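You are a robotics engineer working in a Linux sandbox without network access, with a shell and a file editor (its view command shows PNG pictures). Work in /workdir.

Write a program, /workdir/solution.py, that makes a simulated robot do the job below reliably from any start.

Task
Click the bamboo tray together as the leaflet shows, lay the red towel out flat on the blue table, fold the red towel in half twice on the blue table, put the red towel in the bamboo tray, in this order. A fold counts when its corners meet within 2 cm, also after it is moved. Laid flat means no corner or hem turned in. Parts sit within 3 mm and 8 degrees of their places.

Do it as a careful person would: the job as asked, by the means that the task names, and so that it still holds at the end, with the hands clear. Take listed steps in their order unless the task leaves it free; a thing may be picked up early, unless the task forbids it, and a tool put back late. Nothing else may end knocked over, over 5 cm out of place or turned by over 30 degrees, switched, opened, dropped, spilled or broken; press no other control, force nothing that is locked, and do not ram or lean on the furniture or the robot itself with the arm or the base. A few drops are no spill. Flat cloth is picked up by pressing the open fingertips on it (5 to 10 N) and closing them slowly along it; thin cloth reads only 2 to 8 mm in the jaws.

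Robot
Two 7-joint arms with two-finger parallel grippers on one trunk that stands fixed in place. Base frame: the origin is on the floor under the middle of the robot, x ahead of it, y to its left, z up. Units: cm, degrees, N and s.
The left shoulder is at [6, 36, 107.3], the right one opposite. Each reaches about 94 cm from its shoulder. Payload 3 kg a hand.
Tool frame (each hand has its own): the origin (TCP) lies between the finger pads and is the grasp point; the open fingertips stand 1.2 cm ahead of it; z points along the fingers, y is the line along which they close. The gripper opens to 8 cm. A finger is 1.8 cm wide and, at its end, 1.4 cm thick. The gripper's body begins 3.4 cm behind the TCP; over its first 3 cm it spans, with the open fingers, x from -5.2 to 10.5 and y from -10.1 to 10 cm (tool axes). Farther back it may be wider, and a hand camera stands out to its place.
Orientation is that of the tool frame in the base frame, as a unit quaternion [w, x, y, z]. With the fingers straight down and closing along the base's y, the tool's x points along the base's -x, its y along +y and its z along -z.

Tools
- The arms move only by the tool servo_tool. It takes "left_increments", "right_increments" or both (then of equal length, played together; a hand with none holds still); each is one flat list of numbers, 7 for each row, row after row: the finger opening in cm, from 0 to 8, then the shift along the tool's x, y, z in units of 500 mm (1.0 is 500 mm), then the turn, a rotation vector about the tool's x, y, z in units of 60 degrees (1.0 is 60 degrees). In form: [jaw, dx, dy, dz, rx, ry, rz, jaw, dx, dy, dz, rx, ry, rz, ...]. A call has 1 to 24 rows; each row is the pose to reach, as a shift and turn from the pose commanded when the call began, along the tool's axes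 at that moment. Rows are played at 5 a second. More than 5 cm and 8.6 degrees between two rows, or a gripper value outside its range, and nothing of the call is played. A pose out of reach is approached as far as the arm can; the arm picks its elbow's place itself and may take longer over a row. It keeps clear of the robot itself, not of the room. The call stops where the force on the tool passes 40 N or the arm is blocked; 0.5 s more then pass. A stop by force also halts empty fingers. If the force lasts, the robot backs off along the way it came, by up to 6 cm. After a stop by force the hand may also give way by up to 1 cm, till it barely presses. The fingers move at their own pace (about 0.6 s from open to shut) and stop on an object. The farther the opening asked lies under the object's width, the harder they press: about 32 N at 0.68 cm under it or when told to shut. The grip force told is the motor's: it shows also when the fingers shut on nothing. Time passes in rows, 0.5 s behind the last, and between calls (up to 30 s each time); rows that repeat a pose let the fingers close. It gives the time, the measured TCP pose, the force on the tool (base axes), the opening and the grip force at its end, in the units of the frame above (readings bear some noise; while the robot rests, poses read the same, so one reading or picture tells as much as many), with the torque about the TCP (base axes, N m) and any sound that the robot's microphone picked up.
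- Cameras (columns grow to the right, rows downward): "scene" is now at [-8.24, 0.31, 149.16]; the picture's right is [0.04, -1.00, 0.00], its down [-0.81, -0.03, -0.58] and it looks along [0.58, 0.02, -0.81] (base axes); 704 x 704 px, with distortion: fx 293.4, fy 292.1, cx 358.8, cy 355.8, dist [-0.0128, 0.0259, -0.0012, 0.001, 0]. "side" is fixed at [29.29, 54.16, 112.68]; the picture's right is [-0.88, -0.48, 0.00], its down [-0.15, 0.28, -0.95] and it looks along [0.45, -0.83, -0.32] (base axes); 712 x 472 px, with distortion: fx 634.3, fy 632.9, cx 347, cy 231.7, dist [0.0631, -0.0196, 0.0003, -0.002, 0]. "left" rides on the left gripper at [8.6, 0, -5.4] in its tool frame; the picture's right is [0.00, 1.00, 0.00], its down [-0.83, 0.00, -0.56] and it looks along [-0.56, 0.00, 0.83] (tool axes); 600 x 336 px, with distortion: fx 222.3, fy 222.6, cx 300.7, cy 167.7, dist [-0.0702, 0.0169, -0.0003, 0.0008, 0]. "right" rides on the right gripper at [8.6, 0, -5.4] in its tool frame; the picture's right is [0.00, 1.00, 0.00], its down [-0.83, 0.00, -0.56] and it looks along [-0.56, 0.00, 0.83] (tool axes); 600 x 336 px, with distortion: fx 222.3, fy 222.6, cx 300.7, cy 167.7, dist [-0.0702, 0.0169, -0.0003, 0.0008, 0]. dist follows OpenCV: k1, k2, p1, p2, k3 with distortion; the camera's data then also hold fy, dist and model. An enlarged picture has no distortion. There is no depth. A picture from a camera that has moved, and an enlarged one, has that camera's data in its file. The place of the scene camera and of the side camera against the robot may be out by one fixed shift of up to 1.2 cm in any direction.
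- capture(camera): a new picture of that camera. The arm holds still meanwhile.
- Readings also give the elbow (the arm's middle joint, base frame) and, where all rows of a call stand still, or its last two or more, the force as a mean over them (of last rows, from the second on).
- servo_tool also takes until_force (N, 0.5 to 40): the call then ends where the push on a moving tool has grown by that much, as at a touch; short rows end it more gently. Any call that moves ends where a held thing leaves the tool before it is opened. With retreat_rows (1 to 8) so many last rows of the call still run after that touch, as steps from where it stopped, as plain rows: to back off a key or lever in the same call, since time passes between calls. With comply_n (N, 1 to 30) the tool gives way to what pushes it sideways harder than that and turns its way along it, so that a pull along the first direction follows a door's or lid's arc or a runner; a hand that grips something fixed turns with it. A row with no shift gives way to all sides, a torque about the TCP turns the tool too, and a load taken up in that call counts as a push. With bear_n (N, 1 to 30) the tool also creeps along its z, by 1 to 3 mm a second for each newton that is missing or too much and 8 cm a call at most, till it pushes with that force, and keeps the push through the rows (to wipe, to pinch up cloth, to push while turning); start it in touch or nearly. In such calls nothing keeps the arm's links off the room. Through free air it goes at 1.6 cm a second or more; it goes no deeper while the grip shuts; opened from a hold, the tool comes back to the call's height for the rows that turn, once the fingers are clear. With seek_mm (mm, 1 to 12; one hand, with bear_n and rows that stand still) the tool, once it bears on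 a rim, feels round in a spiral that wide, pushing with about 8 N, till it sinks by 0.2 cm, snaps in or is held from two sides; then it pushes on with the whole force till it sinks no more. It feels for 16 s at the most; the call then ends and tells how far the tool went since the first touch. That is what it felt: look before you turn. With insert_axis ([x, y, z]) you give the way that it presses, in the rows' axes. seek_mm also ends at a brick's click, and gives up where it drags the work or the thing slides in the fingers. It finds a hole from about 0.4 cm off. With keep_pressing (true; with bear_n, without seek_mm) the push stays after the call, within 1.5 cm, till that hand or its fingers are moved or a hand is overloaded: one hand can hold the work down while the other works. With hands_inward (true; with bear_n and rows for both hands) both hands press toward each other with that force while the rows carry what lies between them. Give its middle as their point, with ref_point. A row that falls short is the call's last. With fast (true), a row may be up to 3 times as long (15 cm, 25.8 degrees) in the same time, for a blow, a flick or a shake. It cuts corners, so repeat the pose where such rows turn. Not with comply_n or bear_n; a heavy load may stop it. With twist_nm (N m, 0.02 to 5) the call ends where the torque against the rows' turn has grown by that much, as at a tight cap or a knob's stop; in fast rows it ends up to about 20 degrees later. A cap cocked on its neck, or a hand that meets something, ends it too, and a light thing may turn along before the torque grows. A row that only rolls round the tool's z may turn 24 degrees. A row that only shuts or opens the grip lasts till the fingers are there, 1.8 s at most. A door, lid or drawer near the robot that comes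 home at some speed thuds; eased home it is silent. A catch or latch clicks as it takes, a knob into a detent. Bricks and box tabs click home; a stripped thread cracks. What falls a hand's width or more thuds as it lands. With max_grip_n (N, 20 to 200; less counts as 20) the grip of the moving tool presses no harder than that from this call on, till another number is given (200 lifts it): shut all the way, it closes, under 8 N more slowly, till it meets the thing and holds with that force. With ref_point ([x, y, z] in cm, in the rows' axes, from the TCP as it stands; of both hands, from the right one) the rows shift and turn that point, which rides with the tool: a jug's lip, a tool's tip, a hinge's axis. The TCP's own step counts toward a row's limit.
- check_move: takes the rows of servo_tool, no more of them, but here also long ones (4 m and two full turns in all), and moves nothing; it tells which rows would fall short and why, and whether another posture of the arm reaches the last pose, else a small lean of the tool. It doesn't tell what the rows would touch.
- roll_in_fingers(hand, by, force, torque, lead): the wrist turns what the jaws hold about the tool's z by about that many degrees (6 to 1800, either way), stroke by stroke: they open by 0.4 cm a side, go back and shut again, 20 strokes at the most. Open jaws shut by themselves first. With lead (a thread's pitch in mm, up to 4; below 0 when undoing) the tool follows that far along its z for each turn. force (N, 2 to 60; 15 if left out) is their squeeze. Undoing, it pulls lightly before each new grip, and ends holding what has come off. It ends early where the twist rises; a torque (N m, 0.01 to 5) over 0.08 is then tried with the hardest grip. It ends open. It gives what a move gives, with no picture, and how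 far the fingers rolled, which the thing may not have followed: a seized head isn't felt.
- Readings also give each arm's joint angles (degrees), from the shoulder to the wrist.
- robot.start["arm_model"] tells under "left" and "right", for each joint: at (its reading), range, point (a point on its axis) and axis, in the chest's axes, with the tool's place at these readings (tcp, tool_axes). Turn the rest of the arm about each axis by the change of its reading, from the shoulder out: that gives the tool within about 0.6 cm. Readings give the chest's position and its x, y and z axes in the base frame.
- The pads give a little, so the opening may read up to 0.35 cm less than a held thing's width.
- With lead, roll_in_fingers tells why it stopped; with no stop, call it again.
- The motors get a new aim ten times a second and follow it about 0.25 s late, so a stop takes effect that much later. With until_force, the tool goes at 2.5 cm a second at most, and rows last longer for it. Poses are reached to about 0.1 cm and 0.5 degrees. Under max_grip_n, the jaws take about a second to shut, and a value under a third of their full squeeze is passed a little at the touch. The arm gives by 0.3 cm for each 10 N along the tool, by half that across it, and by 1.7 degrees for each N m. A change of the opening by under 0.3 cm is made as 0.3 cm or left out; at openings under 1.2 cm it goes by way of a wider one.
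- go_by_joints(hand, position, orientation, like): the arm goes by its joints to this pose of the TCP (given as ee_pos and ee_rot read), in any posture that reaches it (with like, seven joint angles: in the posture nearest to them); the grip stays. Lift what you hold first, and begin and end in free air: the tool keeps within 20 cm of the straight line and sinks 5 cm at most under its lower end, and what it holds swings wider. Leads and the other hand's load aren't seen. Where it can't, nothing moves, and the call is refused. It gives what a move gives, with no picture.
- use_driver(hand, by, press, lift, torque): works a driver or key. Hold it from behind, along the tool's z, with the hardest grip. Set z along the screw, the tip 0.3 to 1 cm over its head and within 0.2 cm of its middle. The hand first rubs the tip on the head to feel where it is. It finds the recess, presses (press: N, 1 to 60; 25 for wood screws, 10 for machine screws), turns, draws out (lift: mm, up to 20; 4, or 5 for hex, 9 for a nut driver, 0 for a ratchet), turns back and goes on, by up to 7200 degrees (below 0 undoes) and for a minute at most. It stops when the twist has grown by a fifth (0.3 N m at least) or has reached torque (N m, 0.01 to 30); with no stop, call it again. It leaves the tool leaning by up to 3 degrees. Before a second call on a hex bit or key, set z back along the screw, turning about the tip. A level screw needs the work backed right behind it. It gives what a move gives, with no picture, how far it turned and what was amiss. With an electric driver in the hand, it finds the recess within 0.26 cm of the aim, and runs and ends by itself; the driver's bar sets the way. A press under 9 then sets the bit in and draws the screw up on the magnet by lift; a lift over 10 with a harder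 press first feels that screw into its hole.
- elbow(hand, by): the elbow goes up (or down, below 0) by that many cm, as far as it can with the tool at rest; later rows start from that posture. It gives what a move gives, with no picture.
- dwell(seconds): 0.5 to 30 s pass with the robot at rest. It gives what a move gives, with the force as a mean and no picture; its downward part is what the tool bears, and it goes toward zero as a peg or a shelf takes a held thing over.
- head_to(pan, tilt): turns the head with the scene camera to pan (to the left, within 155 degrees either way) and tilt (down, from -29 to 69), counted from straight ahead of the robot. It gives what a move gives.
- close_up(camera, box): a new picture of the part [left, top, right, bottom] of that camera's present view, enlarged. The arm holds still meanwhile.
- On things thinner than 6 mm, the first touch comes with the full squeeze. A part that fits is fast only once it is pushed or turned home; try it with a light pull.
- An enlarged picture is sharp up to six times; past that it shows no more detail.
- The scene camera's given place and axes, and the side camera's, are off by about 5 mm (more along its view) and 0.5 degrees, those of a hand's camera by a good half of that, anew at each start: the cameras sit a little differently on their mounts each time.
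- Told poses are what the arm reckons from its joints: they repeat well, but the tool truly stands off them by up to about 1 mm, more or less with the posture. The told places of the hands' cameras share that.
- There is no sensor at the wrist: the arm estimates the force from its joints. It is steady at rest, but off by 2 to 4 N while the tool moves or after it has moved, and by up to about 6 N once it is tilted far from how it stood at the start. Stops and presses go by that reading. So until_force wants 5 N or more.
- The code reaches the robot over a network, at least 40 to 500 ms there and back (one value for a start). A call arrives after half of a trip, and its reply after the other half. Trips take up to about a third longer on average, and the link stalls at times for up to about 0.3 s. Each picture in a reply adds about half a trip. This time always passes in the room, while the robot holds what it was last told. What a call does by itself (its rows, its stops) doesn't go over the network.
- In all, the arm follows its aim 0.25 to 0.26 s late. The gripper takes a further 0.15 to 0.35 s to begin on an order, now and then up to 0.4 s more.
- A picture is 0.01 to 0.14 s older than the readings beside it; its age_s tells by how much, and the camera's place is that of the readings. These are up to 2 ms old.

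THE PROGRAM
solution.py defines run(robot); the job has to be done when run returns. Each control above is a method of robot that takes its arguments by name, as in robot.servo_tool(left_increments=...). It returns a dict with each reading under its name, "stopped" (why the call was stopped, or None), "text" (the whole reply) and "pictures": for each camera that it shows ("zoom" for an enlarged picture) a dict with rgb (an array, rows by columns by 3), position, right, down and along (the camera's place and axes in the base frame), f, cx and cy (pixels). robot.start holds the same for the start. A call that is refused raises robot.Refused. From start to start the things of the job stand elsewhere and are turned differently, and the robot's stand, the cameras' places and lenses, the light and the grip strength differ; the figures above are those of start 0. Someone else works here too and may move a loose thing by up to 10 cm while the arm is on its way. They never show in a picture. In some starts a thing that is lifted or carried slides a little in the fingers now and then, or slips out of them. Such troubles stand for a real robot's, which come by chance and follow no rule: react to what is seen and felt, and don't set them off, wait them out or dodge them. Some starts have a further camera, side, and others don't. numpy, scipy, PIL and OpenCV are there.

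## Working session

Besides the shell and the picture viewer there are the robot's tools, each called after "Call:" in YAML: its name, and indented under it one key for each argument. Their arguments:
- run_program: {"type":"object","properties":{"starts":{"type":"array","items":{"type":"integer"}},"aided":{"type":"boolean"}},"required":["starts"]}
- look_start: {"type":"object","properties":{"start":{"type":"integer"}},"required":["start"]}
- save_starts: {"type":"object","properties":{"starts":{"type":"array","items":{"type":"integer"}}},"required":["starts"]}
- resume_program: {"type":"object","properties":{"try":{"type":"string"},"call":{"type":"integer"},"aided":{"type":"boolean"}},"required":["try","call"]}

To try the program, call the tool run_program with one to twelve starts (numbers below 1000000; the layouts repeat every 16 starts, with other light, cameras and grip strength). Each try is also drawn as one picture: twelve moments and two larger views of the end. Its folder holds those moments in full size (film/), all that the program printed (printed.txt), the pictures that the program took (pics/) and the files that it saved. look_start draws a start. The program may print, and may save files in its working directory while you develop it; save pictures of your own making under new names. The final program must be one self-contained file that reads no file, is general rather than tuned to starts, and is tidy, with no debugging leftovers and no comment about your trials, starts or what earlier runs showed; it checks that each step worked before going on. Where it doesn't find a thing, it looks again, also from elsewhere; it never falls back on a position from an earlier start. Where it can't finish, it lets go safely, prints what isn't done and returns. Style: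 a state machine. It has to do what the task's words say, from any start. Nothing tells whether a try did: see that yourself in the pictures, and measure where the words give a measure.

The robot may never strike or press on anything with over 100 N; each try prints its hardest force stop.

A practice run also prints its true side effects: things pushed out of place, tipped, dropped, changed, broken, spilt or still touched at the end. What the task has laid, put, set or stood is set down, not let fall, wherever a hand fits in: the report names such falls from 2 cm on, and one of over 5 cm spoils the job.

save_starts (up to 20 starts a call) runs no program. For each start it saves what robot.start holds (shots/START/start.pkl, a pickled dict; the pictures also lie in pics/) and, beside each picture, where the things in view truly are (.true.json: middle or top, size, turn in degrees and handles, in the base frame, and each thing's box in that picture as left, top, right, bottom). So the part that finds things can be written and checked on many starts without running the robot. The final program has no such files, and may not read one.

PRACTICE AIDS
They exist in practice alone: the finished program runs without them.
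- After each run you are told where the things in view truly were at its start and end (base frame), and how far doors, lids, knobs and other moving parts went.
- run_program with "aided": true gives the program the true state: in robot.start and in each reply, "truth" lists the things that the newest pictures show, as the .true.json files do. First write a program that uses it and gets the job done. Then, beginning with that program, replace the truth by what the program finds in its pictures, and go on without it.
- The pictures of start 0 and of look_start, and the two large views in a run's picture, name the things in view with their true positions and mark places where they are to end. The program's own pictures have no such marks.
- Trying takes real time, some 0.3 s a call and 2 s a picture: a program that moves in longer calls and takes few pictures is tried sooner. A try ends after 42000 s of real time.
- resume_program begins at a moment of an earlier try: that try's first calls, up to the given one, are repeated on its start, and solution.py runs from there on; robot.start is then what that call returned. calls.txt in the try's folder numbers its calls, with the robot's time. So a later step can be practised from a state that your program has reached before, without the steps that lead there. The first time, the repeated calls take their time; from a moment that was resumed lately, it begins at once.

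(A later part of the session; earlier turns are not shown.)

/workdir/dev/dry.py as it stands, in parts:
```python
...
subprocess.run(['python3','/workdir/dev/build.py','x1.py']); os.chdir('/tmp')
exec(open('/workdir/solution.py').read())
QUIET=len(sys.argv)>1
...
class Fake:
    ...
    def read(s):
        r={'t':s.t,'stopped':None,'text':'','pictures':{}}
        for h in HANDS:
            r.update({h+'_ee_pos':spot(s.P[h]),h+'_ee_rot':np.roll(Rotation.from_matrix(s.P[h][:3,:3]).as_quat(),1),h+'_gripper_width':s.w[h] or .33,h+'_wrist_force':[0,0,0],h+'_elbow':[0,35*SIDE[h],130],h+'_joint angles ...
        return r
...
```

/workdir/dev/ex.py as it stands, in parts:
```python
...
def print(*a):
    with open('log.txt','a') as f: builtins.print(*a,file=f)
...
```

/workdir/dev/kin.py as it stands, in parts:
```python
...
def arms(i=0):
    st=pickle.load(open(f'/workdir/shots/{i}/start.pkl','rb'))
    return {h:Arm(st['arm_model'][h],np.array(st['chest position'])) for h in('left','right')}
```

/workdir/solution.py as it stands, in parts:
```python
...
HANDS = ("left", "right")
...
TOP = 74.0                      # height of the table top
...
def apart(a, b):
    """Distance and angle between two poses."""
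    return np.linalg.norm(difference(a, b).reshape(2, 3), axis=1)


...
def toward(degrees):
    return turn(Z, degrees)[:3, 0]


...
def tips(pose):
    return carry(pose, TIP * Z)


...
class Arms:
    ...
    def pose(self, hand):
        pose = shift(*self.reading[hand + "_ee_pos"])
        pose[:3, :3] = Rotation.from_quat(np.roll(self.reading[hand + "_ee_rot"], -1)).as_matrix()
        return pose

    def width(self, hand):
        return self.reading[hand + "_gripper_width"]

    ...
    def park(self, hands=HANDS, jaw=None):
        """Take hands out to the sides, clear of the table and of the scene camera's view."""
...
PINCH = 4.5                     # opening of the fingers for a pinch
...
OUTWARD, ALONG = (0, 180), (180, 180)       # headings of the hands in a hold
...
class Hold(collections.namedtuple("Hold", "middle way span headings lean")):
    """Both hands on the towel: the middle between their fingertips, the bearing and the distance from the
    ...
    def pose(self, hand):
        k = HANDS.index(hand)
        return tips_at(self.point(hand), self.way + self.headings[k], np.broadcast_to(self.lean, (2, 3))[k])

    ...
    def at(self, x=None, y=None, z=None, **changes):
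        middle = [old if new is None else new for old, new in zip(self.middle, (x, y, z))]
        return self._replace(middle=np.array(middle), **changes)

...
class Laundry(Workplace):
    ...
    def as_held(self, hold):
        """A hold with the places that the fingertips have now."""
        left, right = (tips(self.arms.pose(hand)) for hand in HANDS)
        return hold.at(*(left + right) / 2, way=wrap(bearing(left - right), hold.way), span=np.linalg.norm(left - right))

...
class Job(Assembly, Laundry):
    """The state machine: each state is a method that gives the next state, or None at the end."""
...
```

```bash
cd /workdir; cat > dev/probe470.txt <<'E'


def run(robot):
    job = Job(robot); arms = job.arms
    arms.jaw = dict.fromkeys(HANDS, 0.0)
    def show(tag, cams=("left", "right")):
        print(tag, [(np.round(tips(arms.pose(h)), 1), arms.width(h)) for h in HANDS])
        for cam in cams:
            robot.capture(camera=cam)
    held = job.as_held(Hold(np.zeros(3), 90, 20, OUTWARD, -15 * X))
    ahead = toward(held.way - 90)
    def over(along, z):
        return held.at(*(held.middle * [1, 1, 0] + (along + 5.3) * ahead + (TOP + z) * Z))
    print(held.middle, held.way, held.span, [apart(arms.pose(h), held.pose(h)) for h in HANDS])
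    show("down")
    MODE
    show("up", ("left", "right", "scene"))
    arms.park(jaw=PINCH)
    robot.close_up(camera="scene", box=[330, 330, 560, 520])
E
cat > dev/mkprobe.py <<'E'
import sys
base=open('/workdir/final_050.py').read()
open('/workdir/solution.py','w').write(base+open('/workdir/dev/probe470.txt').read().replace('MODE',sys.argv[1].replace(';;','\n    ')))
E
python3 dev/mkprobe.py 'arms.grip(HANDS, 1.6);;show("open");;job.lead(over(-7.1, 3.6), over(-7.1, 14).at(lean=0 * X), step=1.5)'; python3 -c "import ast;ast.parse(open('solution.py').read())"
```

```text
(no output)
```

Call:
resume_program:
  try: "057_start470"
  call: 416
  aided: false

```text
start 470: the program ran to its end; ended at 967 s after 12 calls; force stops 0; side effects: none; picture: runs/058_start470/film.png
truly, at the start (base frame, cm): bamboo tray middle [71.5, -47.8, 75.7], turned 87.0 degrees; back board middle [75.6, -14.5, 76.6], turned -64.0 degrees; name block middle [59.4, -23.1, 76.1], turned -168.0 degrees; black side rail middle [68.0, 1.6, 74.8], turned -95.0 degrees; black side rail middle [59.7, -13.1, 74.8], turned 65.0 degrees; red towel middle [64.0, 15.1, 75.9], its own corners [[54.6, 25.2, 76.2], [56.1, 5.4, 74.1], [75.0, 7.8, 74.5], [75.1, 21.8, 74.1]], 23% lying open; blue table top [76.5, -5.0, 74.0], turned -90.0 degrees; bamboo tray top [71.5, -47.8, 74.6], turned 87.0 degrees; leaflet middle [92.9, 1.9, 87.3], turned -83.0 degrees
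truly, at the end (base frame, cm): bamboo tray middle [54.9, -24.1, 75.7], turned 0.0 degrees; back board middle [54.9, -8.7, 77.2], turned 179.0 degrees; name block middle [54.8, -39.5, 76.7], turned 180.0 degrees; black side rail middle [43.2, -24.0, 78.2], turned 0.0 degrees; black side rail middle [66.6, -24.1, 78.2], turned 180.0 degrees; red towel middle [54.0, -23.6, 75.2], its own corners [[45.9, -12.0, 74.7], [47.2, -10.7, 76.0], [45.8, -11.3, 76.0], [47.2, -13.7, 75.7]], 27% lying open; blue table top [76.5, -5.0, 74.0], turned -90.0 degrees; bamboo tray top [54.9, -24.1, 74.6], turned 0.0 degrees
[ 49.46456701 -23.94103515  77.3306373 ] 88.72380137389814 20.65125762267252 [array([0.0504482 , 0.24679947]), array([0.05045328, 0.5344225 ])]
down [(array([ 49.7, -13.6,  77.4]), 0.43), (array([ 49.2, -34.3,  77.3]), 0.36)]
open [(array([ 49.7, -13.6,  77.3]), 1.62), (array([ 49.3, -34.3,  77.3]), 1.58)]
up [(array([ 47.9, -13.6,  88. ]), 1.62), (array([ 47.4, -34.1,  88. ]), 1.58)]
```

```bash
cd /workdir; cp final_050.py solution.py; ls runs | tail -2; ls runs/058*/pics
```

```text
057_start471
058_start470
472_left.json
472_left.png
473_right.json
473_right.png
475_left.json
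475_left.png
476_right.json
476_right.png
478_left.json
478_left.png
479_right.json
479_right.png
480_scene.json
480_scene.png
483_zoom.json
483_zoom.png
```

```bash
cd /workdir; cat > dev/m58.py <<'E'
import sys,glob
from PIL import Image
import numpy as np
d=sys.argv[1]
fs=sorted(glob.glob(f'/workdir/runs/{d}/pics/*.png'))
ims=[Image.open(f).convert('RGB') for f in fs if 'scene' not in f]
ims=[i.resize((750,420)) if i.width==600 else i.resize((int(i.width*420/i.height),420)) for i in ims]
m=Image.new('RGB',(1500,420*((len(ims)+1)//2)))
for k,i in enumerate(ims): m.paste(Image.fromarray(np.clip(np.array(i)*1.4,0,255).astype('u1')),(750*(k%2),420*(k//2)))
m.save('/workdir/dev/m.png')
E
python3 dev/m58.py 058_start470
```

```text
(no output)
```

View /workdir/dev/m.png

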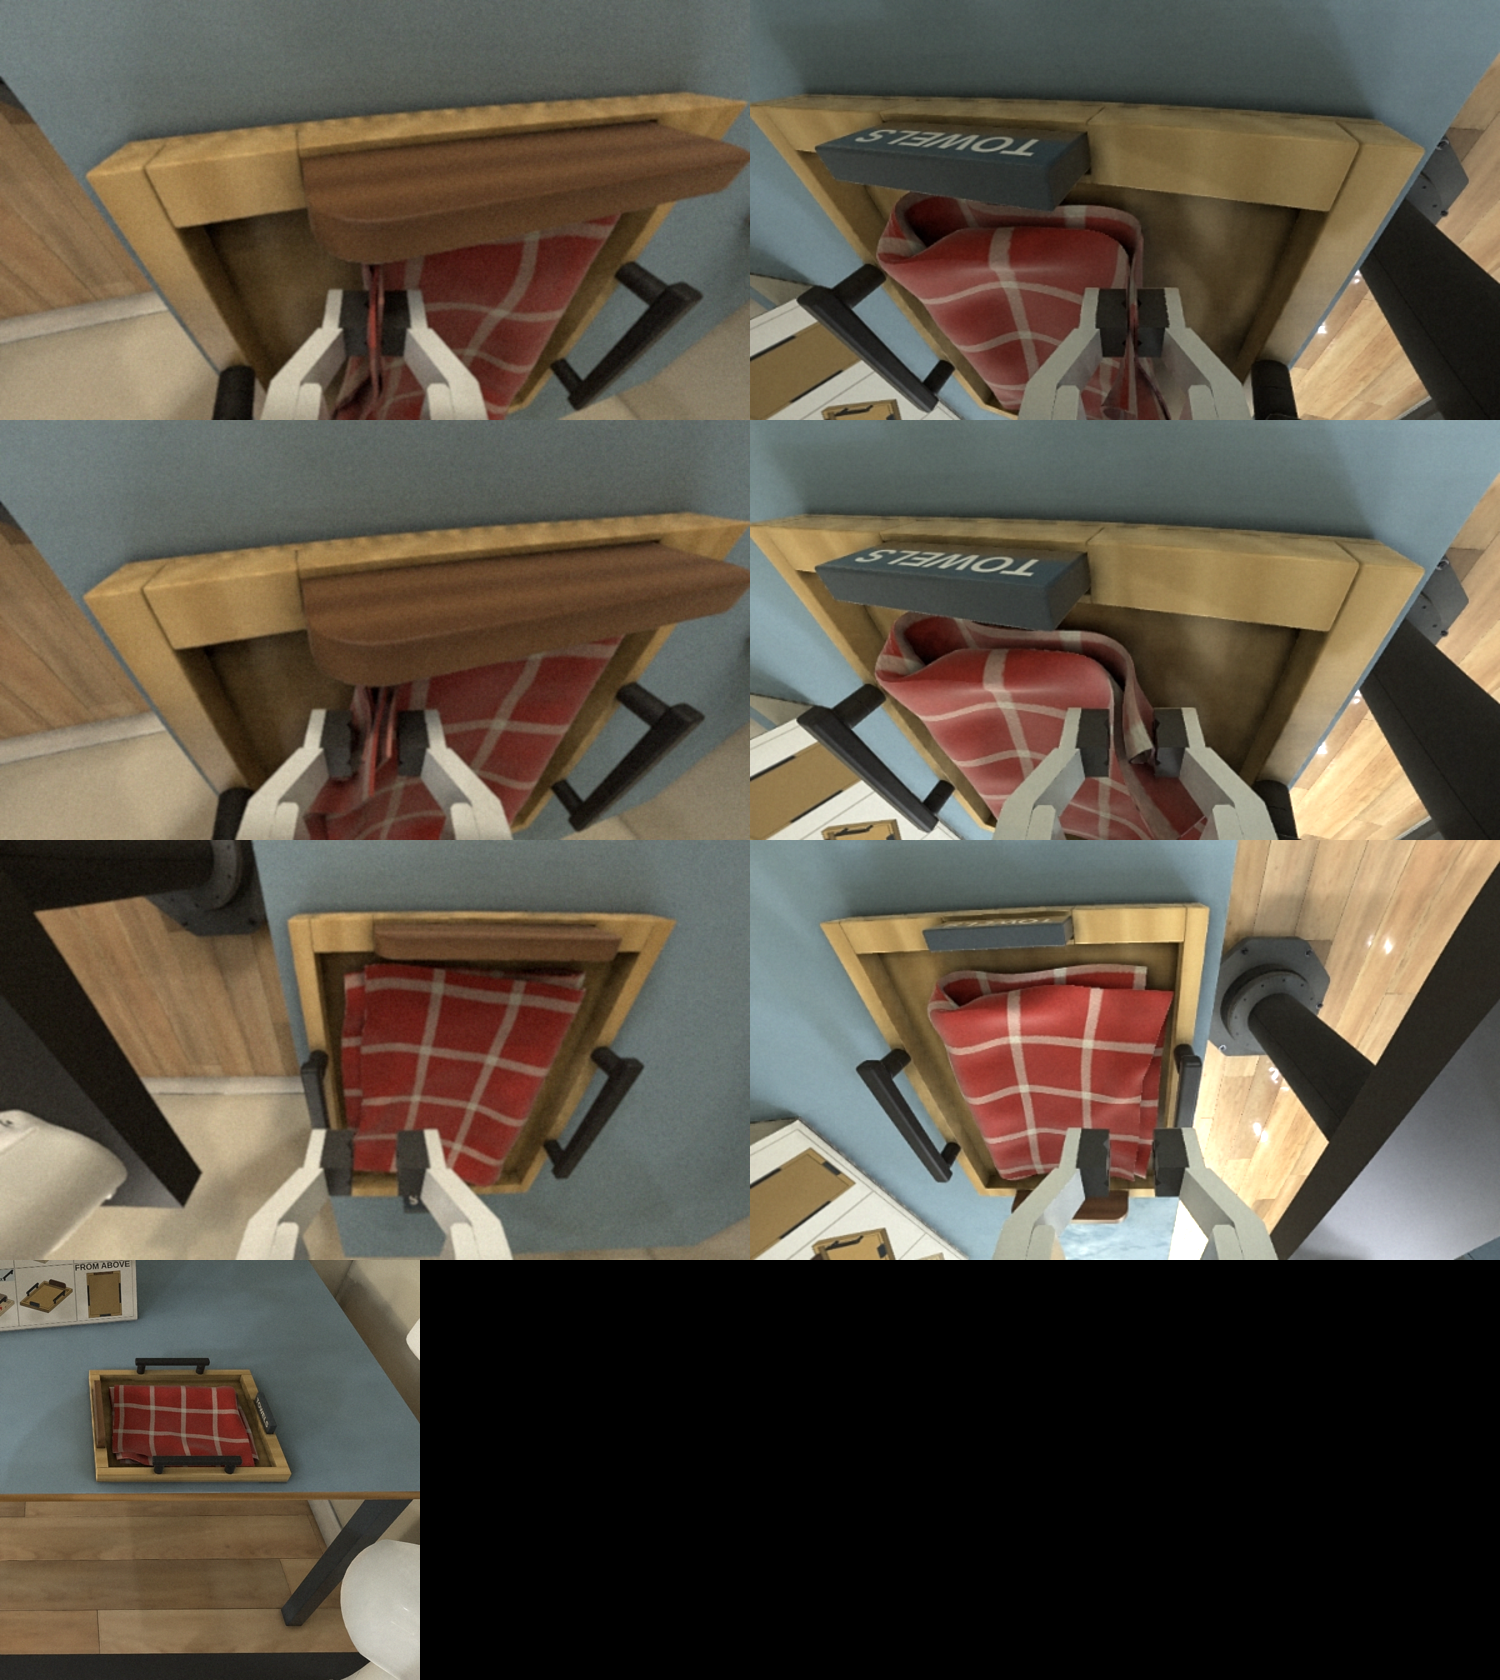

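```bash
cd /workdir; sed -i '/show("down")/d' dev/probe470.txt; python3 dev/mkprobe.py 'arms.grip(HANDS, 1.6);;print(arms.reading["text"]);;job.lead(over(-7.1, 3.6), over(-7.1, 14).at(lean=0 * X), step=1.5)'
```

```text
(no output)
```

Call:
resume_program:
  try: "057_start470"
  call: 416
  aided: false

```text
start 470: the program ran to its end; ended at 965 s after 8 calls; force stops 0; side effects: none; picture: runs/059_start470/film.png
truly, at the start (base frame, cm): bamboo tray middle [71.5, -47.8, 75.7], turned 87.0 degrees; back board middle [75.6, -14.5, 76.6], turned -64.0 degrees; name block middle [59.4, -23.1, 76.1], turned -168.0 degrees; black side rail middle [68.0, 1.6, 74.8], turned -95.0 degrees; black side rail middle [59.7, -13.1, 74.8], turned 65.0 degrees; red towel middle [64.0, 15.1, 75.9], its own corners [[54.6, 25.2, 76.2], [56.1, 5.4, 74.1], [75.0, 7.8, 74.5], [75.1, 21.8, 74.1]], 23% lying open; blue table top [76.5, -5.0, 74.0], turned -90.0 degrees; bamboo tray top [71.5, -47.8, 74.6], turned 87.0 degrees; leaflet middle [92.9, 1.9, 87.3], turned -83.0 degrees
truly, at the end (base frame, cm): bamboo tray middle [54.9, -24.1, 75.7], turned 0.0 degrees; back board middle [54.9, -8.7, 77.2], turned 179.0 degrees; name block middle [54.8, -39.5, 76.7], turned 180.0 degrees; black side rail middle [43.2, -24.0, 78.2], turned 0.0 degrees; black side rail middle [66.6, -24.1, 78.2], turned 180.0 degrees; red towel middle [54.0, -23.6, 75.2], its own corners [[45.9, -12.0, 74.7], [47.2, -10.7, 76.0], [45.8, -11.3, 76.0], [47.2, -13.7, 75.7]], 27% lying open; blue table top [76.5, -5.0, 74.0], turned -90.0 degrees; bamboo tray top [54.9, -24.1, 74.6], turned 0.0 degrees
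[ 49.46456701 -23.94103515  77.3306373 ] 88.72380137389814 20.65125762267252 [array([0.0504482 , 0.24679947]), array([0.05045328, 0.5344225 ])]
t: 955.3
left_ee_pos: [49.38, -13.61, 78.42]
left_ee_rot: [0.091, 0.708, 0.694, 0.094]
left_wrist_force: [0.5, 1.4, 1.3]
left_mean force: [0.22, 0.92, 1.38]
left_torque: [-0.18, 0.14, -0.06]
left_gripper_width: 1.62
left_finger_force: 0.0
left_joint angles: [64.2, 42.0, -14.7, 107.9, -6.4, 22.3, -31.5]
left_elbow: [19.72, 12.49, 125.49]
right_ee_pos: [48.95, -34.28, 78.46]
right_ee_rot: [0.093, -0.696, 0.707, -0.088]
right_wrist_force: [0.5, 0.2, 1.1]
right_mean force: [0.42, 0.11, 1.0]
right_torque: [0.17, 0.04, -0.01]
right_gripper_width: 1.58
right_finger_force: 0.0
right_joint angles: [7.6, 20.6, -9.3, 155.6, -19.1, -11.3, -70.5]
right_elbow: [24.8, -34.8, 133.98]
left joints allow a turn about the tool's z of: [210.0, -190.0]
right joints allow a turn about the tool's z of: [150.0, -210.0]
chest position: [0.0, -0.01, 107.29]
chest axes: [[1.0, 0.0, 0.0], [0.0, 1.0, 0.0], [0.0, 0.0, 1.0]]
head pan, tilt: [0.0, 42.0]
up [(array([ 47.9, -13.6,  88.1]), 1.62), (array([ 47.4, -34.1,  87.9]), 1.58)]
```

```bash
cd /workdir; cp final_050.py solution.py; tail -9 runs/059*/calls.txt; tail -14 runs/058*/calls.txt; python3 dev/m58.py 059_start470
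```

```text
416 953.9 s servo_tool
417 955.3 s servo_tool
418 958.0 s servo_tool
419 958.3 s capture
420 958.9 s capture
421 959.4 s capture
422 962.9 s servo_tool
423 964.4 s go_by_joints
424 964.8 s close_up
415 950.1 s servo_tool
416 953.9 s servo_tool
417 954.2 s capture
418 954.8 s capture
419 956.4 s servo_tool
420 956.8 s capture
421 957.3 s capture
422 960.1 s servo_tool
423 960.4 s capture
424 961.0 s capture
425 961.5 s capture
426 965.0 s servo_tool
427 966.5 s go_by_joints
428 966.9 s close_up
```

View /workdir/dev/m.png

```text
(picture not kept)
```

```bash
cd /workdir; cmp solution.py final_050.py && cmp solution.py runs/057_start470/solution.py && cmp solution.py runs/050_start432/solution.py && echo "identical to the file tried in runs 050 and 057"; python3 -c "import ast;ast.parse(open('solution.py').read());print('parses')"; grep -nE "#DEV|truth|open\(|pickle|imwrite|np\.load" solution.py; grep -c "^def run" solution.py
echo "slips, all 24:"; cat runs/050_start*/printed.txt runs/057_start*/printed.txt | grep -c "slipped"; echo "slips, last ten:"; cat runs/057_start46[2-9]/printed.txt runs/057_start47[01]/printed.txt | grep -c slipped; grep -l "Not done" runs/050_start*/printed.txt runs/057_start*/printed.txt; cat runs/050_start*/printed.txt runs/057_start*/printed.txt | sort | uniq -c | sort -rn
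```

```text
identical to the file tried in runs 050 and 057
parses
1582:    def lies_open(self):
1621:        if self.trailed and (self.draws > 6 or not self.hem_in_front() or self.lies_open() and self.slack() < 2.5):
1628:        if not self.lies_open():
1
slips, all 24:
15
slips, last ten:
8
runs/057_start470/printed.txt
      7 align: what the hand held has slipped out of it
      6 pick: what the hand held has slipped out of it
      3 pick: the rail is not squarely in the fingers
      2 stand_up: what the hand held has slipped out of it
      2 stand_up: the left hand does not reach the part
      2 insert: the board has not gone down into its slot
      1 pick: the fingers do not get down round the rail
      1 pick: the board is not squarely in the fingers
      1 fold_again: the hands do not get through with the towel
      1 draw_to_edge: the fingers do not get down to the towel
      1 Not done: put it in the tray.
```

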